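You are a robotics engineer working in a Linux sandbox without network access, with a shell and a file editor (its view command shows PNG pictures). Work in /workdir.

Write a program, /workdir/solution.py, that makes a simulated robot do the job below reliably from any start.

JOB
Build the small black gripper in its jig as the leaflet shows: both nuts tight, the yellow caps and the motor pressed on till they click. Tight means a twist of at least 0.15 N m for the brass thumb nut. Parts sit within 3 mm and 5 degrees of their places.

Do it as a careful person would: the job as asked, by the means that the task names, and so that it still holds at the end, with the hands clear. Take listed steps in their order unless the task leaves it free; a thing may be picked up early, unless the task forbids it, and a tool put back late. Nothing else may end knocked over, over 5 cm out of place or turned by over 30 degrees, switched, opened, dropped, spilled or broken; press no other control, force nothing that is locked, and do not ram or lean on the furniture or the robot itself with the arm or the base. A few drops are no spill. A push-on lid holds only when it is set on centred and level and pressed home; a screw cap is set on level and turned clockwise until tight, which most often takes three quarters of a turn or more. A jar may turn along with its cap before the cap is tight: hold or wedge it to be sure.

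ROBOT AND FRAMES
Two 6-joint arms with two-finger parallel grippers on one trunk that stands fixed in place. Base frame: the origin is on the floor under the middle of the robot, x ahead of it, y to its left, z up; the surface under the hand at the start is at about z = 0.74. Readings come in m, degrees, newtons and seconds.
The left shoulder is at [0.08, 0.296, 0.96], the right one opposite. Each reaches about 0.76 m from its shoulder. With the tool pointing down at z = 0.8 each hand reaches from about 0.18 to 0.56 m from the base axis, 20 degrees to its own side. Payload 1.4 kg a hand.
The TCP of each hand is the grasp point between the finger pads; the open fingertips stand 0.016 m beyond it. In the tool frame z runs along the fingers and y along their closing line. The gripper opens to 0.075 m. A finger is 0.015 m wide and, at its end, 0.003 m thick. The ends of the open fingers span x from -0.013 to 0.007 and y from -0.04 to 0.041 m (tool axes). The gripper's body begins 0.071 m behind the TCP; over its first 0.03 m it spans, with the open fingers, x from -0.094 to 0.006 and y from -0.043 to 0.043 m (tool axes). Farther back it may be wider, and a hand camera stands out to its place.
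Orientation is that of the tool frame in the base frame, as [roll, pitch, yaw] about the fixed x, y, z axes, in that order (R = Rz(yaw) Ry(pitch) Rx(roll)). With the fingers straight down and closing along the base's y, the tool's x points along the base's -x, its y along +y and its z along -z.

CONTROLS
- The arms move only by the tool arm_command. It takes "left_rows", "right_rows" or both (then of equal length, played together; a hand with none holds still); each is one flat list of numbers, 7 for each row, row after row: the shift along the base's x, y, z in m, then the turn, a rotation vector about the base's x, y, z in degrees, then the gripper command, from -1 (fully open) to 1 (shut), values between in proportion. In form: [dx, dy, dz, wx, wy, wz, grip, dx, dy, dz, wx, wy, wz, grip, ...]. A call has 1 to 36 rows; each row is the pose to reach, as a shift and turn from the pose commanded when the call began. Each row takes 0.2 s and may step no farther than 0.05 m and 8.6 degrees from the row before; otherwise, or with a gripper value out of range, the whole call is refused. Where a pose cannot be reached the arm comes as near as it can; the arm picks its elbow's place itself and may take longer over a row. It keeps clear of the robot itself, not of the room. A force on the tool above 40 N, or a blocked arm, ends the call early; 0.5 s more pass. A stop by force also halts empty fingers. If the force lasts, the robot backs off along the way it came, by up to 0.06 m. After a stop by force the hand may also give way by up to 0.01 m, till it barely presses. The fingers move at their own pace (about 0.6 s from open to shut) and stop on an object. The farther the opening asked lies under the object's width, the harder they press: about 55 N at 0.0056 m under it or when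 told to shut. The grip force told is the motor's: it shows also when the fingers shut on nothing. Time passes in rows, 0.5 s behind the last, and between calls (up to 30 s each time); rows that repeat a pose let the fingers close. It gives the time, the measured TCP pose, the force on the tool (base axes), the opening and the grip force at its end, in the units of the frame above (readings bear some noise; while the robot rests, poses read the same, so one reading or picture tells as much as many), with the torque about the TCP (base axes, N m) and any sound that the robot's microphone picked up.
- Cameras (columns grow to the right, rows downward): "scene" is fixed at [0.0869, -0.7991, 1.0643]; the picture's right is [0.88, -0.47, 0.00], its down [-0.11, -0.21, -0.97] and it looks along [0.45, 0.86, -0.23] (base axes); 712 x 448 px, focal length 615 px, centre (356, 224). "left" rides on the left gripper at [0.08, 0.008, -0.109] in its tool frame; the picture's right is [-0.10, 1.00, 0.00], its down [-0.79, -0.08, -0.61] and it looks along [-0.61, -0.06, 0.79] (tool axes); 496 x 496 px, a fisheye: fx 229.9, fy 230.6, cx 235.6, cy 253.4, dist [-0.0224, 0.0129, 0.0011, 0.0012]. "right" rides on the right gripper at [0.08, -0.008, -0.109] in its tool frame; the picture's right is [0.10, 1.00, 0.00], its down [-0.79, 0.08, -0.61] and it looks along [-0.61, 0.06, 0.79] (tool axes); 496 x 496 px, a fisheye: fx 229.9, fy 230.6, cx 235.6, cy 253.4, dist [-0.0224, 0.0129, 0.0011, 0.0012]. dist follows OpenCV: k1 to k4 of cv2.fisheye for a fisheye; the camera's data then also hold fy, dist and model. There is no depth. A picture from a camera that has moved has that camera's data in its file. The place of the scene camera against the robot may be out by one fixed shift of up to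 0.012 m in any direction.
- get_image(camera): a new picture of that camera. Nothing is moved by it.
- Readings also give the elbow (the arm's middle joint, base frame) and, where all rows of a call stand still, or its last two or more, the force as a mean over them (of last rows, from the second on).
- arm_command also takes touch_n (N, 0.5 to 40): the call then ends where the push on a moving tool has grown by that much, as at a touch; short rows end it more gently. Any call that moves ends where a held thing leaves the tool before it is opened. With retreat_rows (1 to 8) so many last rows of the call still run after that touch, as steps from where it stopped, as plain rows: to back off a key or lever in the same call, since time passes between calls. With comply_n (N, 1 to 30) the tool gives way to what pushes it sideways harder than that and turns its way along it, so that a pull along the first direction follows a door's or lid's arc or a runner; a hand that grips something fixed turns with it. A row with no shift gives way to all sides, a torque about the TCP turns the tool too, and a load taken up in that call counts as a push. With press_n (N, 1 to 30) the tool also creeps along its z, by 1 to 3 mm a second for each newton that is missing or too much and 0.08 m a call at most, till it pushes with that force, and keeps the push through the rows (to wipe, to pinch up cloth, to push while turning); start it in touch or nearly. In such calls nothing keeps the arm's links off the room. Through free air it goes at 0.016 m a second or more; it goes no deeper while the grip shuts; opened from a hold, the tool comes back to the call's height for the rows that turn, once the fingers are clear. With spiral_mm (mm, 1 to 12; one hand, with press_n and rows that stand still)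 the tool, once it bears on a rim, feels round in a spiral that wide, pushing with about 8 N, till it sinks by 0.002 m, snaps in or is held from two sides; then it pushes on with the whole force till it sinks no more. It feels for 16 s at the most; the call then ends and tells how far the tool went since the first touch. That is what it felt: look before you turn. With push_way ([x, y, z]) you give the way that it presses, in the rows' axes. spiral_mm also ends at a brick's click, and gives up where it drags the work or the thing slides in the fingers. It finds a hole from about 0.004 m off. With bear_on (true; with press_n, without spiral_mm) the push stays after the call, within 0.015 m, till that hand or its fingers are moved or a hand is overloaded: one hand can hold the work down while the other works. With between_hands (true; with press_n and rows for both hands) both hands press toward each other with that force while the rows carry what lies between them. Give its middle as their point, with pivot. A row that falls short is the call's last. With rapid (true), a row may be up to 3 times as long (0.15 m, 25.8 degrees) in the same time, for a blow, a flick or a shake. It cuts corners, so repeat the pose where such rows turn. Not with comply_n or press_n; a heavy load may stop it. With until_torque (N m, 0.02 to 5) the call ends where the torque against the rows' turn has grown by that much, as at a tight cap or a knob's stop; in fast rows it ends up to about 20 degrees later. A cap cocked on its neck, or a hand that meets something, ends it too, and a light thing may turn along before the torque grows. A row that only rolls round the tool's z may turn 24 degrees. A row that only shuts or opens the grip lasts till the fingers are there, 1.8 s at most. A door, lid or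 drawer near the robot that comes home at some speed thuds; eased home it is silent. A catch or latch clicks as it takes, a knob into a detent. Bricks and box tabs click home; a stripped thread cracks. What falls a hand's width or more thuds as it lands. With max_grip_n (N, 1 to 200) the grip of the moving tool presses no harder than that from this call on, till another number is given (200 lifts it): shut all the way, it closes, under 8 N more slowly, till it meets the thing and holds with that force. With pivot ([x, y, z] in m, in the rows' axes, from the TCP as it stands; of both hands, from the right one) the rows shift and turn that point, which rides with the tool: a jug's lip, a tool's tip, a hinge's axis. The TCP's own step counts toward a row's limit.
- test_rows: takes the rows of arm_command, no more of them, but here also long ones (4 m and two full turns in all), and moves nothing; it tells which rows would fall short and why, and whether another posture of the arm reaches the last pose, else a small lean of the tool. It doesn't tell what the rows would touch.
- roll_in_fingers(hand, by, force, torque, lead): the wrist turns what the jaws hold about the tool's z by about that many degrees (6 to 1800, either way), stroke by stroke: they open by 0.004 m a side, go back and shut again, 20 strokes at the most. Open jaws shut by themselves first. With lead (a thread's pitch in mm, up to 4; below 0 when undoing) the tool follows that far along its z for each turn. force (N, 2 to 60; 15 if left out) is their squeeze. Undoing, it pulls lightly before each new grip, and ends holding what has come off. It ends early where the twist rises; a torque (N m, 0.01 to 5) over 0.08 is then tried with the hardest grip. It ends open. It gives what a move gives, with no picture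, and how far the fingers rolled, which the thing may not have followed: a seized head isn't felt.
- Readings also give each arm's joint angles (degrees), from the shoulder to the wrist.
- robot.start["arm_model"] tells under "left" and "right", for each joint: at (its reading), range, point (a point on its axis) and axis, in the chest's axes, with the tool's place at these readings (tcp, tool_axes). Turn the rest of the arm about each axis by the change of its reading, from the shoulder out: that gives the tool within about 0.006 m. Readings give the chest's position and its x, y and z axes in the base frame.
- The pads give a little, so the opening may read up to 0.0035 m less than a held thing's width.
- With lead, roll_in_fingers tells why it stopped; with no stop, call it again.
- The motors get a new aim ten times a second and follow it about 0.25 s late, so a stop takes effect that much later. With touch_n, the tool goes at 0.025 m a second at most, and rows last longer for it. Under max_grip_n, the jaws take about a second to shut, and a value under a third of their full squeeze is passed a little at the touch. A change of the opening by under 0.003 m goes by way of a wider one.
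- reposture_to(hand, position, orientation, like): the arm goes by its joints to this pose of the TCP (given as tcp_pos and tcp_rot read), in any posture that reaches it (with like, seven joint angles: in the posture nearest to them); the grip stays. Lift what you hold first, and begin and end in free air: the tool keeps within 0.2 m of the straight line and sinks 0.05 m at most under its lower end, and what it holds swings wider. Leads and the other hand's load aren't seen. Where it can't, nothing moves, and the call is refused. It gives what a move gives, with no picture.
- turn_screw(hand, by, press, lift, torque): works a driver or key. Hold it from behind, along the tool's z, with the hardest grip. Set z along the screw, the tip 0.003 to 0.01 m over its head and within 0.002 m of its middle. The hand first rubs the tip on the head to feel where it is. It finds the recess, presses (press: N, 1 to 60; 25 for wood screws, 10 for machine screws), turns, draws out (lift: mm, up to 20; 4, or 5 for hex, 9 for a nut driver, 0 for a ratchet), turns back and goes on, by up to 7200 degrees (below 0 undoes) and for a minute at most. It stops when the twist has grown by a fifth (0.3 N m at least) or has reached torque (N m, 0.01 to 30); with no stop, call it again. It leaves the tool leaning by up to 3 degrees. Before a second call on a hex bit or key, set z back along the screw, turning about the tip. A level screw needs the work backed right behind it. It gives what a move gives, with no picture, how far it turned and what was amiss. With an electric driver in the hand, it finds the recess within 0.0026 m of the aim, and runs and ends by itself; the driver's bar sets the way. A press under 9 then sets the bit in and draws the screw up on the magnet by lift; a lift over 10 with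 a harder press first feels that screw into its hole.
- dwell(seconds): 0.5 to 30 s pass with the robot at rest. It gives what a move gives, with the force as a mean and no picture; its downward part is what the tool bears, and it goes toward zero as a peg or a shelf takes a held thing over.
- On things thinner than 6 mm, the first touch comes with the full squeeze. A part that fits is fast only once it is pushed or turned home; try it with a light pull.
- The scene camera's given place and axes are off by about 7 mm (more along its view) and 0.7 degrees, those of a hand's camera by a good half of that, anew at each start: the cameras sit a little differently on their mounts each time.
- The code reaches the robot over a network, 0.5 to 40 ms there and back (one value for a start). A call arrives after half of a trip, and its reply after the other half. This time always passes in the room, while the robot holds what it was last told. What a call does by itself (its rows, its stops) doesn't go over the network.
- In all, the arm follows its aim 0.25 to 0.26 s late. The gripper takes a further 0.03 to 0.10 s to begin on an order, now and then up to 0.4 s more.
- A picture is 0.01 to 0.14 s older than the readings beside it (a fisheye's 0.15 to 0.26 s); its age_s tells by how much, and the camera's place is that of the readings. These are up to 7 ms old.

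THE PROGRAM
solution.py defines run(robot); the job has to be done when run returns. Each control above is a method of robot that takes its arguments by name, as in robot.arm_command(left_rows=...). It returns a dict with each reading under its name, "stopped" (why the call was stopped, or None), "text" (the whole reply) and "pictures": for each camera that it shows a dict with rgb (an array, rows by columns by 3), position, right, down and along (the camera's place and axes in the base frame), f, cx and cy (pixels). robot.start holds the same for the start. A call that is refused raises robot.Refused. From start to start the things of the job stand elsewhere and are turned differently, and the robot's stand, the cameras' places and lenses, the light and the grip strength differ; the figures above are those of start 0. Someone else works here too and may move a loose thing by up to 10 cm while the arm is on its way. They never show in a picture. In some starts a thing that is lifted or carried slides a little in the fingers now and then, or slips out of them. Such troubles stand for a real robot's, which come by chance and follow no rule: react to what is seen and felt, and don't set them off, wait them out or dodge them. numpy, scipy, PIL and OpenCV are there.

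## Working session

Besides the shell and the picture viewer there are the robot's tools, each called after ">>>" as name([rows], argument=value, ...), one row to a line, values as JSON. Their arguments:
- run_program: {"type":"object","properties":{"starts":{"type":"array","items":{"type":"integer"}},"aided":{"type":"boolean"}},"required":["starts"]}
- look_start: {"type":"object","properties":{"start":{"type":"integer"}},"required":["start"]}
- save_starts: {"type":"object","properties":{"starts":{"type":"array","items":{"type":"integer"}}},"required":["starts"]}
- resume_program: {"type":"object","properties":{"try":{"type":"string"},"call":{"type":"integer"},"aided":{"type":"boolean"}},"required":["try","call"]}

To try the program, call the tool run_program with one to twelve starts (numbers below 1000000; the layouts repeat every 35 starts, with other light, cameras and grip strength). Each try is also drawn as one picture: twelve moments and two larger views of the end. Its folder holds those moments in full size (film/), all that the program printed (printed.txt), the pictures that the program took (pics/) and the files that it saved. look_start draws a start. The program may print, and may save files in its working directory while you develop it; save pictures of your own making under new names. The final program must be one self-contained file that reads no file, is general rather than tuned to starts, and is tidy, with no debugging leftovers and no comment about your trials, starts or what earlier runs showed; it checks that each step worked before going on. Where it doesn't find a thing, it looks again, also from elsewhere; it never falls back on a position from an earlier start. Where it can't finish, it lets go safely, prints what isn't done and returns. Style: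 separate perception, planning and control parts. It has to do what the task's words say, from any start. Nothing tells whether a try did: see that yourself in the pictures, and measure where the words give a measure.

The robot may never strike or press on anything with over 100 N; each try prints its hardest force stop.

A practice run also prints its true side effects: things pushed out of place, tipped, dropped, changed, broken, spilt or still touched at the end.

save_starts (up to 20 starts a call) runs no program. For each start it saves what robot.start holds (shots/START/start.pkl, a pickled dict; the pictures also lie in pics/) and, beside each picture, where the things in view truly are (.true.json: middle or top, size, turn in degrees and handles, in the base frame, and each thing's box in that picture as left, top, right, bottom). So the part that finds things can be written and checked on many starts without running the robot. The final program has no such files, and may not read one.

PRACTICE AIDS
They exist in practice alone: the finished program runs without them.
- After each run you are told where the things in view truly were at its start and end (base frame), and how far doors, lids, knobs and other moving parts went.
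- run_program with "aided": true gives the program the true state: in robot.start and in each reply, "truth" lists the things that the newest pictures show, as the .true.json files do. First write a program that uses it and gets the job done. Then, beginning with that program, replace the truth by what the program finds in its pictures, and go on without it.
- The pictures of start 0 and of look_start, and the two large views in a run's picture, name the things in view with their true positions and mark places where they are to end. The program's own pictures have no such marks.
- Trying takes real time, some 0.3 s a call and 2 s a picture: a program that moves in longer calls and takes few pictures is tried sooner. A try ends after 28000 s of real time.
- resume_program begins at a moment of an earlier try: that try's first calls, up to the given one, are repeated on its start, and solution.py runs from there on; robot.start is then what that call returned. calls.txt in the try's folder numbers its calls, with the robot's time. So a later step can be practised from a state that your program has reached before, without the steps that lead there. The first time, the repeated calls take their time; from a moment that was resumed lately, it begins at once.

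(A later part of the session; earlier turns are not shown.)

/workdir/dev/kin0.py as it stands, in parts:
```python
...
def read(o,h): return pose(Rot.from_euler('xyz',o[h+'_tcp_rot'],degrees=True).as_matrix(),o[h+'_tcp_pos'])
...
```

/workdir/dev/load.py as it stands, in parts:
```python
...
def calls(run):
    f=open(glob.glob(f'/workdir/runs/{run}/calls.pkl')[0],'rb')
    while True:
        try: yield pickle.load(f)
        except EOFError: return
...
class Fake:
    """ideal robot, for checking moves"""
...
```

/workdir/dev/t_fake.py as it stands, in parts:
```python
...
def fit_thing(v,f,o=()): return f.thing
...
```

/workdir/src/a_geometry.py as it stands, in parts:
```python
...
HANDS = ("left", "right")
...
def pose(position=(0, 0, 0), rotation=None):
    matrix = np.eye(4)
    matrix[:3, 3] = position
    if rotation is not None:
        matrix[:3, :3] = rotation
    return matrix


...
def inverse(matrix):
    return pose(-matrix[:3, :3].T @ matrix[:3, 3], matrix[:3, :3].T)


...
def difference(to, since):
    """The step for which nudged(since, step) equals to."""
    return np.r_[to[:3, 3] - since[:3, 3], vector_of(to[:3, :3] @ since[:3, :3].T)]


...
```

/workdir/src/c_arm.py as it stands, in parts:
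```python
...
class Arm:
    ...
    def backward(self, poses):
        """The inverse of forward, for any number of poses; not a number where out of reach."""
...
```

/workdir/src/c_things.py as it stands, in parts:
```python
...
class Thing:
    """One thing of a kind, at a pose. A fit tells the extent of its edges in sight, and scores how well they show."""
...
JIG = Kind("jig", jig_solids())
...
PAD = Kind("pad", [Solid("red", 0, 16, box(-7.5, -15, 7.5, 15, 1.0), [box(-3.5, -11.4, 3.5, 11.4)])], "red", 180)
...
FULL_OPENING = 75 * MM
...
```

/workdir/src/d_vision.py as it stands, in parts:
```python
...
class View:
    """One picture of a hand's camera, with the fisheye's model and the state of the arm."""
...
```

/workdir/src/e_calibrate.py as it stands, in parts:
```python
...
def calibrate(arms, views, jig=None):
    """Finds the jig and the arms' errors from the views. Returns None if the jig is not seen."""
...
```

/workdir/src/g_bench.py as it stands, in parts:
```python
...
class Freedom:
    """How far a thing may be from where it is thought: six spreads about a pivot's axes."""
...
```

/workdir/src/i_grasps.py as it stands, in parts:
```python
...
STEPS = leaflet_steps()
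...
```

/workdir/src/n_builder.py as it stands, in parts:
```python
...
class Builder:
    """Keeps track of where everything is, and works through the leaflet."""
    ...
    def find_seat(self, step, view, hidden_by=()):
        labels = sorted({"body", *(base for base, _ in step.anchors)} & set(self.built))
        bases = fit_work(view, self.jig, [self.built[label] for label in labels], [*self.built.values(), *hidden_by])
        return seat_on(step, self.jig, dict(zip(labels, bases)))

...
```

```bash
cd /workdir && cat dev/load.py dev/t_review.py dev/t_seat.py dev/build.py; cat src/e_calibrate.py | sed -n 60,141p; grep -n "class Step" -A75 src/i_grasps.py | head -130
```

```text
import glob,pickle,sys,time
for _f in sorted(glob.glob('/workdir/src/*.py'),key=lambda f:f.replace('c_arm','c_u')): exec(compile(open(_f).read(),_f,'exec'))
np.set_printoptions(precision=2,suppress=True,linewidth=220)
U=np.r_[[MM]*3,[DEG]*3]
def DEBUG(*a,**k):
    if a: print(*a)
def calls(run):
    f=open(glob.glob(f'/workdir/runs/{run}/calls.pkl')[0],'rb')
    while True:
        try: yield pickle.load(f)
        except EOFError: return
def montage(ims,n,f='/tmp/a.png'):
    ims=list(ims)
    while len(ims)%n: ims.append(ims[0]*0)
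    cv2.imwrite(f,np.vstack([np.hstack(ims[i:i+n]) for i in range(0,len(ims),n)]))
def draw(view,sights,scale=3,crop=None,centre=None,gamma=1):
    im=cv2.resize(view.rgb[...,::-1],None,fx=scale,fy=scale,interpolation=cv2.INTER_CUBIC)
    if gamma!=1: im=(255*(im/255.)**gamma).astype('u1')
    for s in sights:
        for q,m in zip(s.pixels,s.edges.materials): cv2.circle(im,tuple(np.round(((q+0.5)*scale-0.5)*8).astype(int)),5,(0,0,255) if MATERIALS[m] not in('crease','red') else (255,255,0),-1,cv2.LINE_AA,3)
    if crop:
        if centre is None: P=sights[-1].pixels;centre=(P.min(0)+P.max(0))/2
        im=cv2.getRectSubPix(im,(crop,crop),tuple(map(float,np.array(centre)*scale)))
    return cv2.rotate(im,cv2.ROTATE_180)
class Fake:
    """ideal robot, for checking moves"""
    class Refused(Exception): pass
    def __init__(s,n=0):
        s.start=pickle.load(open(f'/workdir/shots/{n}/start.pkl','rb'));s.o=dict(s.start,stopped=None,text='');s.t=0
    def get_image(s,camera): return s.start
    def dwell(s,seconds): s.t+=seconds;return s.o
    def arm_command(s,**k):
        for h in HANDS:
            if h+'_rows' in k:
                r=np.array(k[h+'_rows']).reshape(-1,7);assert np.isfinite(r).all();d=np.diff(np.vstack([np.zeros(7),r]),axis=0);assert length(d[:,:3]).max()<0.05
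                s.o[h+'_tcp_pos']=s.o[h+'_tcp_pos']+r[-1,:3];s.o[h+'_tcp_rot']=(Rotation.from_rotvec(r[-1,3:6],degrees=True)*Rotation.from_euler('xyz',s.o[h+'_tcp_rot'],degrees=True)).as_euler('xyz',degrees=True)
        s.t+=0.5+0.2*len(r);return s.o
class Replay:
    """answers with the recorded replies"""
    class Refused(Exception): pass
    def __init__(s,run): s.it=calls(run);s.start=next(s.it)[2];s.n=0
    def _next(s,name):
        n,k,o=next(s.it);s.n+=1;assert n==name,(s.n,n,name);s.args=k;return o
    def get_image(s,**k): return s._next('get_image')
    def dwell(s,**k): return s._next('dwell')
    def arm_command(s,**k): return s._next('arm_command')
def truth(n):
    import json;T={}
    for f in glob.glob(f'/workdir/shots/{n%35}/pics/*.true.json'):
        for t in json.load(open(f))['things']: T[t['name'],tuple(t['centre'])]=t
    return list(T.values())
NAMES={'gripper body':'body','left gripper finger':'left finger','right gripper finger':'right finger','finger pad':'pad','drive pinion':'pinion','gear sensor':'sensor','gripper cover':'cover','pin cap':'cap','brass thumb nut':'nut','gripper motor':'motor'}
def true_parts(n):
    out=[]
    for t in truth(n):
        k=NAMES.get(t['name'],t['name'])
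        if k in SHAPES: out.append((k,flat_pose(*t['centre'][:2],TABLE,t['yaw']*DEG)@pose(-SHAPES[k].middle*[1,1,0])))
    return out
KINDS={k.name:k for k in list(globals().values()) if isinstance(k,Kind)}
def survey(n):
    arms,views,jig,_=pickle.load(open(f'/tmp/sv{n}.pkl','rb'))
    return arms,views,Thing(JIG,jig),[Thing(KINDS[k],p) for k,p in pickle.load(open(f'/tmp/parts{n}.pkl','rb'))]
class _Un(pickle.Unpickler):
    def persistent_load(s,p): return None if p[0]=='robot' else globals()[p[1]] if p[0]=='class' else KINDS[p[1]] if p[0]=='kind' else max(sides_of(KINDS[p[1]]),key=lambda s:s.rest[2,:3]@p[2])
def state(run,n=99999):
    fs=[f for f in sorted(glob.glob(f'/workdir/runs/{run}/state*.pkl')) if int(f[-8:-4])<=n] or sorted(glob.glob(f'/workdir/runs/{run}/state*.pkl'))[:1]
    return _Un(open(fs[-1],'rb')).load()[1]
def first_call(run):
    l=open(f'/workdir/runs/{run}/log.txt').readline().split()
    return int(l[0]) if l[1]=='resumed' else 0
def history(run,arms=None):
    """yields n, name, args, reply, rig (state after the call), view"""
    it=calls(run);r=Replay(run);rig=Rig(r);rig.arms=arms or state(run).arms;next(it)
    for n,(name,k,o) in enumerate(it,1+first_call(run)):
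        v=None
        if name=='get_image': h=k['camera'];v=View(o['pictures'][h],rig.arms[h],rig.joints[h],rig.trend[h],rig.opening(h))
        elif 'left_tcp_pos' in o:
            rig.reading=o
            for h,arm in rig.arms.items():
                j=arm.backward(rig._read_pose(h));rig.trend[h]=np.clip(rig.trend[h]+(j-rig.joints[h])/(0.25*DEG),-1,1);rig.joints[h]=j
        yield n,name,k,o,rig,v
def crop(v,centre,sc=4,size=(380,300),pts=(),gamma=.6):
    c=v.pixels_of(np.asarray(centre));M=np.array([[-sc,0,size[0]/2+sc*c[0]],[0,-sc,size[1]/2+sc*c[1]]])
    im=cv2.warpAffine(v.rgb[...,::-1],M,size,flags=cv2.INTER_CUBIC);im=(255*(im/255.)**gamma).astype('u1')
    for P,col in zip(pts,((255,0,255),(255,255,0),(0,255,0),(0,0,255))):
        for q in v.pixels_of(P)@M[:,:2].T+M[:,2]: cv2.circle(im,tuple(np.round(q*8).astype(int)),4,col,-1,cv2.LINE_AA,3)
    return im
def lines(run,word):
    return [(int(l.split()[0]),l.split(None,1)[1].strip()) for l in open(f'/workdir/runs/{run}/log.txt') if len(l.split())>1 and l.split()[0].isdigit() and l.split(None,1)[1].startswith(word)]
def true_of(o,kind,near):
    T=[t for t in o['truth'] if kind.name.split()[-1] in t['name'].split()[-1] and (kind.name.split()[0] in t['name'])]
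    return min(T,key=lambda t:length(np.array(t['centre'])-near)) if T else None
def records(pat,test=lambda r:True):
    for f in sorted(glob.glob(f'/tmp/set_{pat}*.pkl')):
        for r in pickle.load(open(f,'rb')):
            if test(r): yield r
def true_pose(t,kind): return flat_pose(*t['centre'],t['yaw']*DEG)@pose(-kind.shape.middle)
def edge_pts(kind,q,v): return apply(q,kind.shape.edges_from(apply(inverse(q),v.camera[:3,3])).points)
exec(open('/workdir/dev/load.py').read())
def DEBUG(*a,**k): pass
D=collections.defaultdict(list)
for run in sys.argv[1:]:
    ns={n for n,_ in lines(run,'seated')}
    for n,name,k,o,rig,v in history(run):
        if n not in ns: continue
        b=state(run,n+1)
        if 'cover' in b.built or n>790: break
        if 'left idler link' not in b.built: continue
        for label in('right idler link','sensor','pinion','right finger','left pad','right pad'):
            st=STEPS[label];seat=b.jig.place@st.seat
            if not all(x in b.built or x=='jig' for x,_ in st.anchors) or (label in('right idler link',) and 'right finger' in b.built) or (label=='right finger' and 'right idler cap' in b.built): continue
            if not nearest_views([v],apply(seat,st.kind.shape.middle),1): continue
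            v.camera=v.reckoned_camera();seat=b.find_seat(st,v)
            seen,right=fit_seated(v,st.kind,seat,[b.jig]+[t for l,t in b.built.items() if l!=label])
            there=label in b.built and not(run=='033_start32' and label=='pinion' and n>693) and not(run=='032_start30' and 'idler' in label)
            D[st.kind.name,there].append(round(seen.score*100))
for k in sorted(D): print(k,sorted(D[k]))
exec(open('/workdir/dev/load.py').read())
R=[];t0=time.time()
for r in records('024',lambda r:r['what']=='seated' and 'nut' not in r['label']):
    b=state(r['run'],r['n']-1);st=STEPS[r['label']];v=r['view'];k=st.kind
    seat=b.find_seat(st,v,[Thing(k,b.jig.place@st.seat)]);others=[b.jig,*b.built.values()]
    a=fit_thing(v,Freedom(Thing(k,seat),np.array([0.4,0.4,0.7,0.5,0.5,1.5])*UNITS,seat),others)
    w=fit_thing(v,Freedom(Thing(k,seat),np.array([2,2,1.5,.5,.5,5 if k.period else 0.01])*UNITS,seat),others)
    P=k.shape.points;d=length(v.pixels_of(apply(w.place,P))-v.pixels_of(apply(seat,P)))*length(apply(seat,P)-v.camera[:3,3])/230/MM
    t=true_of({'truth':r['truth']},k,a.middle)
    tr=np.r_[(t['centre'][2]-a.middle[2])/MM,wrapped(t['yaw']-yaw_of(seat)/DEG,k.period/DEG or 1e-9),t['tilt']] if t else np.full(3,99)
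    R.append((r['run'][9:],r['n'],r['label'],a.score,w.score,d.max(),tr,r['tilt']))
print(time.time()-t0)
bad=lambda r:abs(r[6][0])>2 or abs(r[6][1])>5 or r[6][2]>2
for r in R:
    if bad(r) or r[3]<0.42 or r[5]>2.5: print('BAD' if bad(r) else 'ok ',*r[:3],'%.2f %.2f %.1f'%r[3:6],r[6],r[7])
print(len(R))
import glob,sys,re
s=''.join(open(f).read() for f in sorted(glob.glob('/workdir/src/*.py'),key=lambda f:f.replace('c_arm','c_u')))
for extra in sys.argv[1:]: s+=open(f'/workdir/dev/{extra}.py').read()
if not sys.argv[1:]: s=''.join(l for l in s.splitlines(True) if not re.match(r'\s*(DEBUG|SAVE)\(',l) and not l.rstrip().endswith('# dev'))
compile(s,'s','exec');open('/workdir/solution.py','w').write(s.rstrip()+'\n')
def measure_jig(view, guess, rough):
    """The jig's pose in the camera and the information about it, or None if it does not fit."""
    sighting = Sighting(view, JIG.shape, lambda x: guess @ nudged(np.eye(4), x), [view.own_hand(4 * MM)])
    span = 12 * MM if rough else 8 * MM
    steps = lattice((span, 2 * MM), (span, 2 * MM), (span, span), None, None, (4 * DEG, 2 * DEG) if rough else None)
    start, _ = sweep([sighting], np.zeros(6), steps, 2.0 if rough else 1.2)
    x, information = align([sighting], [15 * MM] * 3 + [4 * DEG] * 3, start, (12, 8, 5, 3) if rough else (5, 3))
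    if sighting.count < 200 or sighting.support < 0.5:
        return None
    return view, sighting.pose_of(x), information


def measure_mount(arm, views):
    """Finds how the camera sits on the hand from the open fingers' outline; returns its covariance."""
    fingers, spread = OpenFingers(), arm.ERROR_SPREAD[6:12]
    sightings = [Sighting(view, fingers, lambda x: inverse(nudged(arm.drawn_mount, x))) for view in views]
    start, _ = sweep(sightings, np.zeros(6), lattice(*[(12 * MM, 2 * MM)] * 3, None, None, None), 2.0)
    arm.errors[6:12], information = align(sightings, spread, start, (8, 5, 3))
    return np.linalg.inv(information / len(views) + np.diag(spread ** -2)) + np.diag((spread / 8) ** 2)


def whitener(covariance):
    return np.linalg.inv(np.linalg.cholesky(covariance))


def fit_arm_errors(arms, mounts, measurements, jig):
    """Fits both arms' errors and the jig's place to the measurements; returns the jig's pose."""
    size = len(Arm.ERROR_SPREAD)
    spread = np.r_[0.05, 0.05, 10 * DEG, Arm.ERROR_SPREAD, Arm.ERROR_SPREAD]
    columns = {hand: np.r_[:3, 3 + i * size:3 + (i + 1) * size] for i, hand in enumerate(HANDS)}

    def misfit(view, seen, values, shift=np.zeros(6)):
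        place = nudged(jig, np.r_[values[:2], 0, 0, 0, values[2]])
        return difference(inverse(seen) @ inverse(nudged(view.reckoned_camera(values[3:]), shift)) @ place, np.eye(4))

    x = np.r_[0, 0, 0, arms["left"].errors, arms["right"].errors]
    for tolerance in (100, 30, 10, 5, 5):
        normal, gradient = np.eye(len(x)), -x / spread
        for hand, (mount, covariance) in mounts.items():
            own = columns[hand][9:15]
            slopes = whitener(covariance) * spread[own]
            normal[np.ix_(own, own)] += slopes.T @ slopes
            gradient[own] += slopes.T @ whitener(covariance) @ (mount - x[own])
        for view, seen, information in measurements:
            own = columns[view.arm.hand]
            gap = misfit(view, seen, x[own])
            slopes = np.array([misfit(view, seen, x[own] + step) - gap for step in np.diag(spread[own] / 100)]).T * 100
            scatter = np.array([misfit(view, seen, x[own], step) - gap for step in np.diag(ARM_SCATTER)]).T
            weights = whitener(8 * np.linalg.inv(information) + scatter @ scatter.T)
            weights /= np.hypot(1, length(weights @ gap) / tolerance)
            normal[np.ix_(own, own)] += (weights @ slopes).T @ weights @ slopes
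            gradient[own] -= (weights @ slopes).T @ weights @ gap
        x += spread * np.linalg.solve(normal, gradient)
    for hand, arm in arms.items():
        arm.errors = x[columns[hand][3:]]
    return nudged(jig, np.r_[x[:2], 0, 0, 0, x[2]])


def calibrate(arms, views, jig=None):
    """Finds the jig and the arms' errors from the views. Returns None if the jig is not seen."""
    mounts = {}
    for hand, arm in arms.items():
        covariance = measure_mount(arm, [view for view in views if view.arm is arm][-6:])
        mounts[hand] = arm.errors[6:12].copy(), covariance
    for rough in (True, False) if jig is None else (False,):
        measurements = []
        for view in views:
            view.camera = view.reckoned_camera()
            guess = spot_jig(view) if rough else inverse(view.camera) @ jig
            measurements += [] if guess is None else filter(None, [measure_jig(view, guess, rough)])
        if len({view.arm.hand for view, _, _ in measurements}) < 2:
            return None
        if rough:
            places = np.array([view.camera @ seen for view, seen, _ in measurements])
            typical = min(places, key=lambda place: abs(places - place).sum())
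            jig = flat_pose(*typical[:2, 3], TABLE + JIG_PLATE, yaw_of(typical))
        jig = fit_arm_errors(arms, mounts, measurements, jig)
    for view in views:
        view.camera = view.reckoned_camera()
    return jig


6:class Step:
7-    """A part's seat in the jig (mm, degrees), and how far it goes down over its pins.
8-
9-    The anchors are what it has to meet, each as the label of an earlier step and a point.
10-    """
11-
12-    def __init__(self, label, kind, at, level, yaw, depth, anchors):
13-        self.label, self.kind, self.depth = label, kind, depth * MM
14-        self.seat = flat_pose(*np.multiply(at, MM), level * MM, yaw * DEG)
15-        self.anchors = [(base, np.r_[point, level] * MM) for base, point in anchors]
16-
17-
18-def leaflet_steps():
19-    sides = {"left": np.array([-1, 1]), "right": np.array([1, 1])}
20-    knuckle, joint = GEAR_PIN + LINK_ARM, IDLER_PIN + LINK_ARM
21-    steps = [Step("body", BODY, (0, 0), 0, 0, 5, [("jig", (0, 0))])]
22-    for name, kinds, at in (("gear link", (BRASS_LINK, STEEL_LINK), GEAR_PIN), ("idler link", (IDLER, IDLER), IDLER_PIN)):
23-        steps += [Step(f"{side} {name}", kind, at * flip, 8, 90 + (LINK_ANGLE - 90) * flip[0], 12.5,
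24-                       [("body", at * flip)] * 9 + [("jig", (at + LINK_ARM) * flip)])
25-                  for (side, flip), kind in zip(sides.items(), kinds)]
26-    steps += [Step("sensor", SENSOR, SENSOR_SEAT, 8, 0, 6, [("body", SENSOR_SEAT)]),
27-              Step("pinion", PINION, PINION_PIN, 8, 0, 7, [("body", PINION_PIN)])]
28-    steps += [Step(f"{side} finger", kind, knuckle * flip, 16.3, 0, 15.5,
29-                   [(f"{side} gear link", knuckle * flip), (f"{side} idler link", joint * flip)])
30-              for (side, flip), kind in zip(sides.items(), (LEFT_FINGER, RIGHT_FINGER))]
31-    steps += [Step(f"{side} {name} cap", CAP, at * flip, 24.5, 0, 7.3, [(f"{side} {name} link", at * flip)])
32-              for side, flip in sides.items() for name, at in (("idler", joint), ("gear", knuckle))]
33-    steps += [Step(f"{side} pad", PAD, (knuckle + FINGER_TAB) * flip, 23.3, 0, 18, [(f"{side} finger", (knuckle + FINGER_TAB) * flip)])
34-              for side, flip in sides.items()]
35-    steps += [Step("cover", COVER, (0, 0), 17, 0, 17, [("body", STUD * flip) for flip in sides.values()])]
36-    steps += [Step(f"{side} nut", NUT, STUD * flip, 29, 0, 6, [("body", STUD * flip)]) for side, flip in sides.items()]
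37-    return {step.label: step for step in steps + [Step("motor", MOTOR, PINION_PIN, 17.8, 0, 12, [("body", PINION_PIN)])]}
38-
39-
40-STEPS = leaflet_steps()
41-HELD_DOWN_BY = {"sensor": "cover", "pinion": "cover", "left finger": "left idler cap", "right finger": "right idler cap"}
42-
43-
44-def is_exposed(label, built):
45-    """Whether the step's part could be knocked out of its seat, given the labels of all steps that are done."""
46-    bases = {base for other in built for base, _ in STEPS[other].anchors}
47-    return label not in bases and HELD_DOWN_BY.get(label) not in built and STEPS[label].kind not in (CAP, COVER, NUT, MOTOR)
48-
49-
50-def seat_on(step, jig, bases):
51-    """The step's seat, moved along with the parts that it rests on."""
52-    drawn = np.array([point for _, point in step.anchors])
53-    found = np.array([apply(inverse(jig.place) @ bases[base].place @ inverse(STEPS[base].seat), point) if base in bases else point
54-                      for base, point in step.anchors])
55-    found[:, 2] = drawn[:, 2]
56-    turn = np.angle(complex(*(found[-1] - found[0])[:2]) * complex(*(drawn[-1] - drawn[0])[:2]).conjugate() + 1e-12)
57-    return jig.place @ pose(found.mean(0), rot_z(turn)) @ pose(-drawn.mean(0)) @ step.seat
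58-
59-
60-def flats(at, heading, width, level=0, cost=0.0):
61-    """Holds on two parallel faces: place (mm), heading (degrees), width, finger tips' level, cost."""
62-    return [(at, heading + turn, width, level, cost) for turn in (0, 180)]
63-
64-
65-def all_round(at, width, level, cost=0.0, pitch=20, first=0):
66-    return [(at, heading, width, level, cost) for heading in np.arange(first, first + 360, pitch)]
67-
68-
69-def mirrored_holds(holds):
70-    return [((-x, y), 180 - heading, *rest) for (x, y), heading, *rest in holds]
71-
72-
73-WING_HOLDS = flats((28, -14), 0, 54) + flats((-28, -14), 0, 54)
74-GEAR_LINK_HOLDS = flats((29, 0), 0, 13, 2.5, 0.3) + all_round((0, 0), 34.5, 0, 0, 22.5, 5.75) + all_round((42, 0), 5.8, 10.5, 3.5)
75-FINGER_HOLDS = (flats((-4.2, 12), 109.1, 14.8) + flats((-18.1, 38), 125, 14, cost=0.4)
76-                + flats(FINGER_TAB, 90, 6, 11, 1.2) + flats(FINGER_TAB, 0, 22, 11, 1.5))
77-HOLDS = {
78-    BODY: WING_HOLDS + flats((0, -53), 90, 29, 6) + flats((0, 22), 90, 34, cost=0.4),
79-    BRASS_LINK: GEAR_LINK_HOLDS,
80-    STEEL_LINK: GEAR_LINK_HOLDS,
81-    IDLER: flats((15, 0), 0, 13) + flats((22, 0), 0, 13, 2.5, 0.3) + flats((3, 0), 0, 13, cost=3) + all_round((42, 0), 5.8, 10.5, 1.6),
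```

```bash
cd /workdir && grep -h "seated" runs/03[0-5]*/log.txt | grep -v " right " | head -60; echo; grep -h "seated" runs/03[0-5]*/log.txt | grep "pad" | tail -40 | cut -c1-150
```

```text
 99 seated [ 1.0 -0.7 -1.3 -0.2  0.7 -0.0] 0.56 True 
127 seated [-0.1 -0.4  0.8 -0.2 -0.6  0.8] 0.70 True 
180 seated [ 0.3 -0.3  0.3  0.3  0.1  0.3] 0.70 True 
209 seated [ 0.5  0.2 -0.1 -0.2  0.2 -0.9] 0.66 True 
238 seated [ 0.1 -0.9 -0.3 -0.2 -0.2  1.5] 0.69 True 
267 seated [-0.5  0.4  0.1  0.0 -0.5  1.2] 0.75 True 
316 seated [-0.6 -0.2  0.6 -0.4 -0.4 -0.7] 0.69 True 
344 seated [ 3.7 -2.1 -2.3  0.1  0.5  1.7] 0.57 True 
394 seated [ 3.9  1.6 -2.4 -0.2  0.3  0.6] 0.54 True 
534 seated [ 1.0 -0.1 -0.4  0.0 -0.5 -0.1] 0.80 True 
638 seated [ 0.6 -0.7 -0.8  0.1 -0.1  0.7] 0.76 True 
116 seated [ 0.6 -0.6 -1.5 -0.1  0.5 -0.0] 0.52 True 
144 seated [-0.5 -0.1  0.4 -0.4 -0.3 -0.5] 0.63 True 
196 seated [-0.1 -0.8 -0.0 -0.0  0.0  0.5] 0.67 True 
225 seated [ 0.4  1.2 -0.8 -0.0  0.1 -0.7] 0.72 True 
254 seated [ 0.2 -0.9 -0.6 -0.4  0.2  1.6] 0.65 True 
283 seated [-0.6 -0.4 -0.3 -0.0 -0.3 -0.4] 0.74 True 
323 seated [-0.8 -0.1  1.0 -0.4 -0.3 -0.7] 0.65 True 
351 seated [ 1.7 -0.2 -1.9  0.2  0.1 -1.7] 0.51 True 
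398 seated [ 1.8  0.8 -1.7 -0.0  0.1 -0.3] 0.61 True 
558 seated [ 1.3  0.5 -0.8 -0.1 -0.0 -1.7] 0.83 True 
589 seated [ 1.3  0.5 -0.5 -0.1 -0.4 -0.3] 0.79 True 
639 seated [-0.8 -0.2 -0.9  0.1  0.9  0.7] 0.44 True 
672 seated [-0.3  0.2 -0.4 -0.2  0.1  0.0] 0.84 True 
805 seated [ 0.1  0.6 -1.1 -0.0 -0.0  0.0] 0.80 True 
837 seated [ 0.5 -0.1 -1.5 -0.0 -0.1 -0.0] 0.78 True 
960 seated [ 0.5 -0.1 -0.6 -0.0 -0.1  0.0] 0.83 True 
 97 seated [-0.1 -0.3 -1.1  0.0  0.5  0.1] 0.57 True 
144 seated [-0.1  0.1  0.8 -0.3 -0.7  0.4] 0.70 True 
197 seated [ 0.3 -0.3  0.2  0.1  0.0 -0.4] 0.76 True 
248 seated [-0.1  0.5 -0.2 -0.2  0.2 -0.1] 0.60 True 
295 seated [ 0.2 -0.8 -0.3 -0.3  0.1  1.6] 0.68 True 
323 seated [-0.4  0.2 -0.2 -0.0 -0.3  0.6] 0.79 True 
367 seated [-0.6 -1.2 -0.6 -0.6  0.5 -1.2] 0.66 True 
413 seated [ 1.1 -0.5 -1.0  0.1  0.2 -0.5] 0.53 True 
450 seated [ 2.9  1.1 -2.4 -0.1  0.3  0.7] 0.55 True 
595 seated [ 0.2  0.6 -0.8  0.0 -0.2 -1.7] 0.84 True 
646 seated [ 1.0 -0.5 -0.7 -0.0 -0.2 -0.5] 0.80 True 
678 seated [-0.7 -3.3  0.0  1.4 -0.8  0.3] 0.34 True 
710 seated [-0.7  0.2 -0.4 -0.0 -0.2  0.0] 0.81 True 
832 seated [ 0.0 -0.2 -0.4 -0.2  0.1 -0.0] 0.87 True 
865 seated [-0.2  0.1 -0.6  0.1 -0.1  0.0] 0.76 True 
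987 seated [-0.1  0.3 -0.2  0.1 -0.1 -0.0] 0.76 True 
 96 seated [ 0.5 -0.1 -1.3  0.1  0.4  0.0] 0.57 True 
125 seated [ 0.5  0.1  0.2 -0.4 -0.5 -0.7] 0.68 True 
155 seated [-0.1 -0.2  0.5  0.3 -0.2 -0.9] 0.74 True 
201 seated [ 0.4  0.7 -0.2  0.1 -0.0 -0.1] 0.64 True 
237 seated [ 3.0 -2.2  0.8  0.3 -0.2 -1.2] 0.37 True 
272 seated [ 0.1  0.3 -0.5  0.0 -0.3 -0.5] 0.78 True 
335 seated [-0.6 -0.8 -0.2 -0.6  0.2 -1.0] 0.61 True 
363 seated [ 1.7 -0.6 -1.6  0.1  0.2 -1.0] 0.52 True 
392 seated [ 2.8  1.3 -1.3 -1.0  0.1 -1.4] 0.54 True 
 96 seated [ 0.8 -0.1 -2.1  0.1  0.6 -0.1] 0.49 True 
126 seated [ 1.1  0.7  2.9 -0.7  0.7 -0.3] 0.66 True 
157 seated [ 0.1  0.5  2.6  0.3 -0.0 -0.5] 0.73 True 
186 seated [ 1.7  2.0  0.3 -0.0 -0.2 -0.7] 0.44 True 
234 seated [-0.1  0.1  0.7  0.2 -0.1  1.1] 0.67 True 
265 seated [-0.9  0.1  0.7 -0.0 -0.7 -1.0] 0.69 True 
298 seated [-0.4 -0.4  1.8  0.4 -0.4 -2.1] 0.62 True 
348 seated [ 1.4 -0.1 -2.1  0.3  0.4 -0.9] 0.45 True 

755 seated [ 2.3 -0.4 -1.8 -0.0 -0.4  1.0] 0.82 right right pad 
757 seated [ 1.9  1.2 -1.4  0.0 -0.0  0.1] 0.68 right left pad 
1140 seated [-0.5 -0.1 -0.7 -0.0  0.0  4.9] 0.44 askew right pad 
1142 seated [ 0.4  0.6  0.3 -0.1  0.1  5.0] 0.38 unseen left pad 
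1145 seated [ 0.9 -1.5 -1.1 -0.2 -0.2  0.1] 0.69 right left pad 
643 seated [ 3.3 -0.4 -0.1  0.1 -0.1  0.2] 0.76 right left pad 
678 seated [ 0.0  0.0  0.0  0.0  0.0 -0.0] 0.00 unseen left pad 
681 seated [2.4 0.3 0.3 0.3 0.0 0.6] 0.71 right left pad 
717 seated [ 1.9 -0.4 -0.9  0.0 -0.3  1.1] 0.81 askew right pad 
744 seated [ 0.0  0.0  0.0  0.0  0.0 -0.0] 0.00 unseen left pad 
747 seated [ 1.5 -0.7  0.8 -0.0  0.4  0.3] 0.66 right left pad 
780 seated [ 1.3 -0.5 -0.8  0.1 -0.0  0.8] 0.83 right right pad 
783 seated [ 1.0 -0.3 -0.7  0.1  0.0  0.7] 0.82 right right pad 
785 seated [ 1.3  0.6 -0.2  0.2 -0.0  1.6] 0.71 right left pad 
900 seated [ 0.0  0.0  0.0  0.0  0.0 -0.0] 0.00 unseen right pad 
903 seated [ 1.3 -0.5 -1.0  0.2 -0.3  0.1] 0.82 askew right pad 
905 seated [ 1.4 -0.2 -0.2  0.2 -0.3  1.3] 0.70 right left pad 
971 seated [ 0.0  0.0  0.0  0.0 -0.0  0.0] 0.00 unseen right pad 
974 seated [ 1.6 -1.8 -0.1  0.1 -0.2  0.3] 0.81 right right pad 
976 seated [ 1.5  0.6 -0.2  0.0 -0.4  1.5] 0.71 right left pad 
1387 seated [ 0.5 -0.8 -0.1  0.0  0.1  1.6] 0.49 right right pad 
1389 seated [-0.0  0.7  0.3 -0.0  0.1  2.7] 0.53 right left pad 
1046 seated [ 2.1  0.3 -1.3 -0.1 -0.1 -0.4] 0.76 right left pad 
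1079 seated [ 0.9 -0.1 -1.1  0.0 -0.3  0.6] 0.79 right right pad 
1100 seated [-0.4  0.5  0.3 -0.0 -0.0  0.4] 0.81 askew right pad 
1102 seated [0.0 0.0 0.0 0.0 0.0 0.0] 0.00 unseen left pad 
1105 seated [ 2.3  0.2 -1.6 -0.3 -0.4 -0.8] 0.77 right left pad 
1491 seated [ 1.1 -1.1  0.6 -0.0 -0.0  1.8] 0.56 right right pad 
1493 seated [ 1.4 -0.4  1.0  0.0 -0.0  2.6] 0.48 right left pad 
696 seated [ 2.5 -0.0 -0.4  0.1 -0.3  0.0] 0.79 right left pad 
748 seated [ 1.1 -0.3 -0.7  0.1 -0.1 -0.6] 0.83 right right pad 
751 seated [ 1.0 -0.3 -0.7  0.0 -0.2 -0.6] 0.83 right right pad 
753 seated [ 2.7  0.6 -0.9 -0.0 -0.0  0.4] 0.76 right left pad 
768 seated [ 0.6  0.4  0.1 -0.2  0.1  2.5] 0.57 right right pad 
770 seated [ 1.8  0.2  0.8 -0.1  0.2  2.3] 0.51 right left pad 
1198 seated [ 0.0  0.0  0.0  0.0  0.0 -0.0] 0.00 unseen right pad 
1201 seated [ 0.2 -0.3 -0.6 -0.1 -0.1 -1.4] 0.79 right right pad 
1203 seated [ 0.7  0.2 -0.5  0.3 -0.2  0.8] 0.81 right left pad 
1232 seated [-0.5  0.6 -0.3 -0.2 -0.1 -2.5] 0.71 right right pad 
1234 seated [ 0.6  0.1 -0.4 -0.1 -0.1 -0.6] 0.74 right left pad 
```

```bash
cd /workdir && grep "seated" runs/03[0-5]*/log.txt | grep -E "askew|False" | cut -c6-220; echo; grep -h "seated" runs/03[4-5]*/log.txt | wc -l; grep -c "reseat" runs/0[23]*/log.txt | grep -v ":0"
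```

```text
033_start32/log.txt:678 seated [ 3.0 -0.3 -1.3  0.0 -0.4  0.2] 0.75 False TRUE [ -7.8 -21.5   0.7  -1.8   0.0]
033_start32/log.txt:1268 seated [-3.1  3.1  3.0 -0.0  1.7 -7.5] 0.23 False TRUE [-10.4 -18.0  10.0  -1.3  14.0]
033_start32/log.txt:1271 seated [ 2.2  0.8  6.3 -0.5 -0.0 -1.6] 0.18 False TRUE [-10.5 -18.2  10.0  -1.3  14.0]
033_start32/log.txt:1274 seated [-0.3 -5.6 -0.8  0.1  0.1  0.7] 0.24 False TRUE [-10.0 -18.7  10.0  -1.2  14.0]
034_start140/log.txt:693 seated [ 1.3  0.0 -1.3  0.1 -0.2 -1.1] 0.83 askew left pad 
034_start140/log.txt:892 seated [-0.4 -0.0 -0.7  0.0  0.1  4.7] 0.45 askew right pad 
034_start140/log.txt:1467 seated [ 1.3 -0.5 -0.2  0.2  0.1 -4.2] 0.72 askew right pad 
034_start146/log.txt:1290 seated [ 0.3  0.0  0.2 -0.0  0.0  4.3] 0.52 askew left pad 
034_start149/log.txt:906 seated [-0.1  0.2  0.3  0.1 -0.2 -0.7] 0.83 askew sensor 
034_start156/log.txt:836 seated [-1.5 -1.0 -0.3 -0.1  0.0  5.3] 0.43 askew pinion 
034_start156/log.txt:1250 seated [ 1.1 -2.2 -1.6 -0.5 -0.1 -1.6] 0.71 askew right pad 
034_start156/log.txt:1252 seated [ 2.0 -1.4 -1.9 -0.0 -0.3 -2.0] 0.70 askew left pad 
034_start65/log.txt:634 seated [ 1.0 -0.4  1.0 -0.1  0.2  5.1] 0.69 askew left pad 
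034_start65/log.txt:838 seated [0.7 0.1 0.2 0.0 0.3 4.2] 0.58 askew right pad 
035_start100/log.txt:685 seated [-0.3  0.2 -0.3  0.0 -0.1 -1.6] 0.84 askew sensor 
035_start104/log.txt:1040 seated [-0.1 -0.6 -0.8  0.0 -0.1 -1.5] 0.83 askew sensor 
035_start104/log.txt:1145 seated [-1.1 -0.7 -0.1 -0.0 -0.0  0.2] 0.83 askew sensor 
035_start176/log.txt:1083 seated [ 0.9  0.4  0.7 -0.1  0.1  5.1] 0.47 askew left pad 
035_start178/log.txt:1140 seated [-0.5 -0.1 -0.7 -0.0  0.0  4.9] 0.44 askew right pad 
035_start181/log.txt:717 seated [ 1.9 -0.4 -0.9  0.0 -0.3  1.1] 0.81 askew right pad 
035_start181/log.txt:903 seated [ 1.3 -0.5 -1.0  0.2 -0.3  0.1] 0.82 askew right pad 
035_start184/log.txt:1100 seated [-0.4  0.5  0.3 -0.0 -0.0  0.4] 0.81 askew right pad 

752
runs/026_start73/log.txt:1
runs/026_start75/log.txt:2
runs/026_start80/log.txt:2
runs/026_start83/log.txt:1
runs/026_start88/log.txt:1
runs/028_start83/log.txt:1
runs/033_start32/log.txt:1
runs/034_start140/log.txt:1
runs/035_start181/log.txt:1
```

```bash
cd /workdir && cat > dev/pics.py <<'E'
exec(open('/workdir/dev/load.py').read())
import json,os
def DEBUG(*a,**k): pass
def TRUE(*a): return ''
def pic_views(run,b):
    cs=[int(l.split()[0]) for l in open(f'/workdir/runs/{run}/calls.txt') if 'get_image' in l]
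    ps=sorted([f for f in glob.glob(f'/workdir/runs/{run}/pics/*.png') if not os.path.basename(f).startswith('000')],key=lambda f:int(os.path.basename(f).split('_')[0]))
    def make(f,opening=FULL_OPENING):
        h=f.split('_')[-1][:-4];d=json.load(open(f[:-3]+'json'));d['rgb']=cv2.imread(f)[...,::-1].copy();arm=b.arms[h]
        R=np.array([d['right'],d['down'],d['along']]).T;u,_,vt=np.linalg.svd(R)
        cam=pose(d['position'],u@vt)
        return View(d,arm,arm.backward(cam@inverse(b.given[h])),np.zeros(6),opening)
    return {c:functools.partial(make,f) for c,f in zip(cs,ps)}
def rebuild(run):
    b=Builder(Fake(0));b.given={h:b.arms[h].drawn_mount for h in HANDS}
    V=pic_views(run,b);ks=sorted(V)
    first=[V[k]() for k in ks[:12]];more=[V[k]() for k in ks[12:20]]
    place=calibrate(b.arms,first);place=calibrate(b.arms,first+more,place);b.jig=Thing(JIG,place)
    return b,V
def built_till(b,label):
    b.built={}
    for l,s in STEPS.items():
        if l==label: break
        b.built[l]=Thing(s.kind,b.jig.place@s.seat)
E
cat > /tmp/t.py <<'E'
exec(open('/workdir/dev/pics.py').read())
b,V=rebuild('036_start22');print(b.jig.place[:3,3],sorted(V)[:26])
built_till(b,'left pad');st=STEPS['left pad']
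for n,op in((687,.027),(690,.075)):
    v=V[n](op);seat=b.find_seat(st,v,[Thing(PAD,b.jig.place@st.seat)])
    print('seat',difference(seat,b.jig.place@st.seat)/U)
    for sp in ([0.4, 0.4, 0.7, 0.5, 0.5, 1.5], [2, 2, 1.5, 0.5, 0.5, 5]):
        t=fit_thing(v,Freedom(Thing(PAD,seat),np.array(sp)*U,seat),[b.jig,*b.built.values()]);print(n,difference(t.place,seat)/U,t.score)
E
python /tmp/t.py
```

```text
[ 0.49 -0.08  0.75] [3, 5, 8, 10, 13, 15, 18, 20, 23, 25, 28, 30, 34, 37, 40, 43, 46, 49, 53, 56, 59, 62, 65, 68, 72, 83]
seat [-0.63 -1.69  0.    0.    0.    0.  ]
687 [ 0.71 -0.13  0.3  -0.1   0.18  0.8 ] 0.6523249466289821
687 [ 2.53 -0.03 -1.26 -0.03 -0.2   0.9 ] 0.7751701511115454
seat [-0.73 -1.64  0.    0.    0.    0.  ]
690 [ 0.8  -0.11  0.41 -0.08  0.24  0.77] 0.6627123333268551
690 [ 2.81 -0.06 -1.43 -0.11 -0.18  0.83] 0.7605608578584189
```

```bash
cd /workdir && for r in 026_start73 026_start75 026_start80 026_start83 026_start88 028_start83 033_start32 034_start140 035_start181; do echo $r; awk '/ == /{s=$0} /seated/{t=$0} /reseat/{print "   " s; print "   " t}' runs/$r/log.txt | cut -c1-170; done; grep -h "seated" runs/03[45]*/log.txt | grep " pad" | sed 's/.*seated \[//; s/\]//' | awk '$7>0.65{n++; x+=$1; y+=$2; z+=$3} END{print n, x/n, y/n, z/n}'; grep -h -A3 '"finger pad"' shots/0/pics/000_scene.true.json | head -20; python - <<'E'
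import json,glob
for f in glob.glob('/workdir/shots/0/pics/*.true.json')[:1]:
    for t in json.load(open(f))['things']:
        if 'pad' in t['name'] or 'sensor' in t['name']: print(t)
E
```

```text
026_start73
   229 == pinion left 8.00 10.00 True 1.00
   262 seated [-0.2 -0.1  0.8 -0.4 -0.1  6.8] 0.56 False TRUE [ 6.9 -2.2  0.2  6.6  0.0]
026_start75
   243 == pinion left 8.00 10.00 True 1.00
   294 seated [-0.7 -0.2  1.5  0.1 -0.4 -6.9] 0.61 False TRUE [-3.8 -5.3  0.2 -8.8  0.0]
   313 == pinion left 8.00 10.00 True 1.00
   358 seated [ -0.4  -0.1   1.2   0.0  -0.6 -10.4] 0.59 False TRUE [ -3.8  -5.3   0.2 -11.8   0.0]
026_start80
   230 == pinion left 8.00 17.00 True 1.16
   262 seated [-0.6 -0.3  0.7 -0.5 -0.3  7.6] 0.55 False TRUE [-0.1  7.0  0.2  8.1  0.0]
   286 == pinion right 8.00 17.00 True 1.09
   315 seated [-0.4  0.0  0.6  0.5 -0.5 -5.5] 0.70 False TRUE [-0.2  6.6  0.2 -4.9  0.0]
026_start83
   213 == pinion left 8.00 17.00 True 1.19
   245 seated [-0.3 -0.4  0.6 -0.3 -0.4  5.8] 0.62 False TRUE [-13.2 -10.1   0.2   5.0   0.0]
026_start88
   247 == pinion left 8.00 10.00 True 1.00
   279 seated [-0.7  0.7  1.5 -0.4 -0.2  8.1] 0.56 False TRUE [4.9 5.8 0.2 8.9 0.0]
028_start83
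   412 == left pad left 15.00 45.00 True 4.55
   438 seated [ 1.8  0.2 -0.9  0.1 -0.2 -0.5] 0.78 False TRUE [-12.6 -11.1   0.7  -0.9   0.0]
033_start32
   648 == left pad right 15.00 40.00 True 2.60
   678 seated [ 3.0 -0.3 -1.3  0.0 -0.4  0.2] 0.75 False TRUE [ -7.8 -21.5   0.7  -1.8   0.0]
034_start140
   662 == left pad left 15.00 35.00 True 1.82
   693 seated [ 1.3  0.0 -1.3  0.1 -0.2 -1.1] 0.83 askew left pad 
035_start181
   685 == right pad right 15.00 45.00 True 4.54
   717 seated [ 1.9 -0.4 -0.9  0.0 -0.3  1.1] 0.81 askew right pad 
112 1.27768 -0.0508929 -0.690179
{"time_s": 0.0, "things": [{"name": "gripper body", "centre": [0.536, 0.123, 0.758], "size": [0.11, 0.093, 0.035], "yaw": 13.0, "tilt": 0, "foot_top_z": [0.74, 0.775], "box": [311, 246, 377, 276]}, {"name": "brass gear link", "centre": [0.484, 0.366, 0.752], "size": [0.066, 0.035, 0.024], "yaw": -152.0, "tilt": 0, "foot_top_z": [0.74, 0.764], "box": [257, 231, 284, 243]}, {"name": "idler link", "centre": [0.516, 0.219, 0.752], "size": [0.055, 0.013, 0.024], "yaw": 177.0, "tilt": 0, "foot_top_z": [0.74, 0.764], "box": [298, 244, 326, 258]}, {"name": "left gripper finger", "centre": [0.291, 0.037, 0.753], "size": [0.042, 0.09, 0.025], "yaw": 92.0, "tilt": 0, "foot_top_z": [0.74, 0.765], "box": [185, 290, 252, 310]}, {"name": "finger pad", "centre": [0.569, 0.315, 0.748], "size": [0.015, 0.03, 0.016], "yaw": 148.0, "tilt": 0, "foot_top_z": [0.74, 0.756], "box": [313, 231, 322, 242]}, {"name": "steel gear link", "centre": [0.56, -0.334, 0.752], "size": [0.066, 0.035, 0.024], "yaw": 36.0, "tilt": 0, "foot_top_z": [0.74, 0.764], "box": [523, 345, 557, 388]}, {"name": "idler link", "centre": [0.427, -0.251, 0.752], "size": [0.055, 0.013, 0.024], "yaw": 6.0, "tilt": 0, "foot_top_z": [0.74, 0.764], "box": [382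, 345, 423, 376]}, {"name": "right gripper finger", "centre": [0.429, -0.172, 0.753], "size": [0.042, 0.09, 0.025], "yaw": -69.0, "tilt": 0, "foot_top_z": [0.74, 0.765], "box": [353, 312, 387, 358]}, {"name": "finger pad", "centre": [0.529, -0.176, 0.748], "size": [0.015, 0.03, 0.016], "yaw": 38.0, "tilt": 0, "foot_top_z": [0.74, 0.756], "box": [427, 315, 452, 333]}, {"name": "drive pinion", "centre": [0.348, 0.14, 0.751], "size": [0.023, 0.023, 0.022], "yaw": 93.0, "tilt": 0, "foot_top_z": [0.74, 0.762], "box": [230, 267, 244, 283]}, {"name": "gear sensor", "centre": [0.355, 0.1, 0.744], "size": [0.024, 0.014, 0.008], "yaw": 176.0, "tilt": 0, "foot_top_z": [0.74, 0.748], "box": [240, 281, 257, 290]}, {"name": "gripper cover", "centre": [0.298, -0.115, 0.743], "size": [0.11, 0.074, 0.006], "yaw": 46.0, "tilt": 0, "foot_top_z": [0.74, 0.746], "box": [224, 324, 299, 369]}, {"name": "pin cap", "centre": [0.365, 0.329, 0.746], "size": [0.014, 0.014, 0.013], "yaw": 79.0, "tilt": 0, "foot_top_z": [0.74, 0.753], "box": [213, 244, 221, 252]}, {"name": "pin cap", "centre": [0.53, 0.29, 0.746], "size": [0.014, 0.014, 0.013], "yaw": -152.0, "tilt": 0, "foot_top_z": [0.74, 0.753], "box": [301, 239, 308, 246]}, {"name": "brass thumb nut", "centre": [0.439, -0.344, 0.748], "size": [0.024, 0.024, 0.016], "yaw": 112.0, "tilt": 0, "foot_top_z": [0.74, 0.756], "box": [449, 384, 473, 408]}, {"name": "pin cap", "centre": [0.584, -0.16, 0.746], "size": [0.014, 0.014, 0.013], "yaw": -115.0, "tilt": 0, "foot_top_z": [0.74, 0.753], "box": [460, 308, 471, 320]}]}
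{'name': 'finger pad', 'centre': [0.569, 0.315, 0.748], 'size': [0.015, 0.03, 0.016], 'yaw': 148.0, 'tilt': 0, 'foot_top_z': [0.74, 0.756], 'box': [313, 231, 322, 242]}
{'name': 'finger pad', 'centre': [0.529, -0.176, 0.748], 'size': [0.015, 0.03, 0.016], 'yaw': 38.0, 'tilt': 0, 'foot_top_z': [0.74, 0.756], 'box': [427, 315, 452, 333]}
{'name': 'gear sensor', 'centre': [0.355, 0.1, 0.744], 'size': [0.024, 0.014, 0.008], 'yaw': 176.0, 'tilt': 0, 'foot_top_z': [0.74, 0.748], 'box': [240, 281, 257, 290]}
```

```bash
cd /workdir; cat runs/0[23]*/printed.txt | grep -E "^(left|right) pad: " | sed 's/.*pad: //' | sort | uniq -c; echo; cat runs/03[0-6]*/printed.txt | grep -E "^[a-z ]+: " | sed 's/^left //; s/^right //' | sort | uniq -c | sort -rn | head -50; grep -lE "pad: the part (does not go down|has gone down)" runs/0[23]*/printed.txt
```

```text
      1 a move was cut short
      4 a pose is out of reach
      2 the fingers missed the part
     14 the part does not go on
      8 the part has come out of its seat
      2 the part has not stayed in its seat
     13 the part is no longer where it was
      4 the part lies otherwise than it did
      1 the part slipped out of the fingers
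      4 there is no free way

     18 gear link: there is no free way
     17 idler link: there is no free way
     17 idler cap: the part does not go down
     14 gear link: dropped
     14 finger: the fingers missed the part
     12 pad: the part is no longer where it was
     12 pad: the part does not go on
     12 cover: dropped
      8 pad: the part has come out of its seat
      6 idler link: the part lies otherwise than it did
      5 motor: dropped
      5 cover: the part does not go on
      4 pad: there is no free way
      4 pad: the part lies otherwise than it did
      4 gear cap: the part lies otherwise than it did
      4 body: dropped
      3 motor: the part slipped out of the fingers
      3 idler link: the fingers missed the part
      3 gear link: the part slipped out of the fingers
      3 gear link: the part lies otherwise than it did
      3 cover: the part slipped out of the fingers
      2 pad: the fingers missed the part
      2 pad: a pose is out of reach
      2 idler link: a pose is out of reach
      2 idler cap: the part lies otherwise than it did
      2 idler cap: a pose is out of reach
      2 gear link: the fingers missed the part
      2 finger: the part slipped out of the fingers
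      2 finger: the part lies otherwise than it did
      2 body: the part slipped out of the fingers
      1 sensor: the part lies otherwise than it did
      1 sensor: the part is no longer where it was
      1 pinion: the part lies otherwise than it did
      1 pinion: the part is no longer where it was
      1 pinion: a move was cut short
      1 pad: the part slipped out of the fingers
      1 pad: the part has not stayed in its seat
      1 nut: the part slipped out of the fingers
      1 motor: the fingers missed the part
      1 idler link: the part slipped out of the fingers
      1 idler link: a move was cut short
      1 gear link: a pose is out of reach
      1 gear cap: the fingers missed the part
      1 finger: the part sits badly in the fingers
      1 finger: a move was cut short
      1 cover: the part lies otherwise than it did
      1 cover: the part has not stayed in its seat
      1 cover: a pose is out of reach
```

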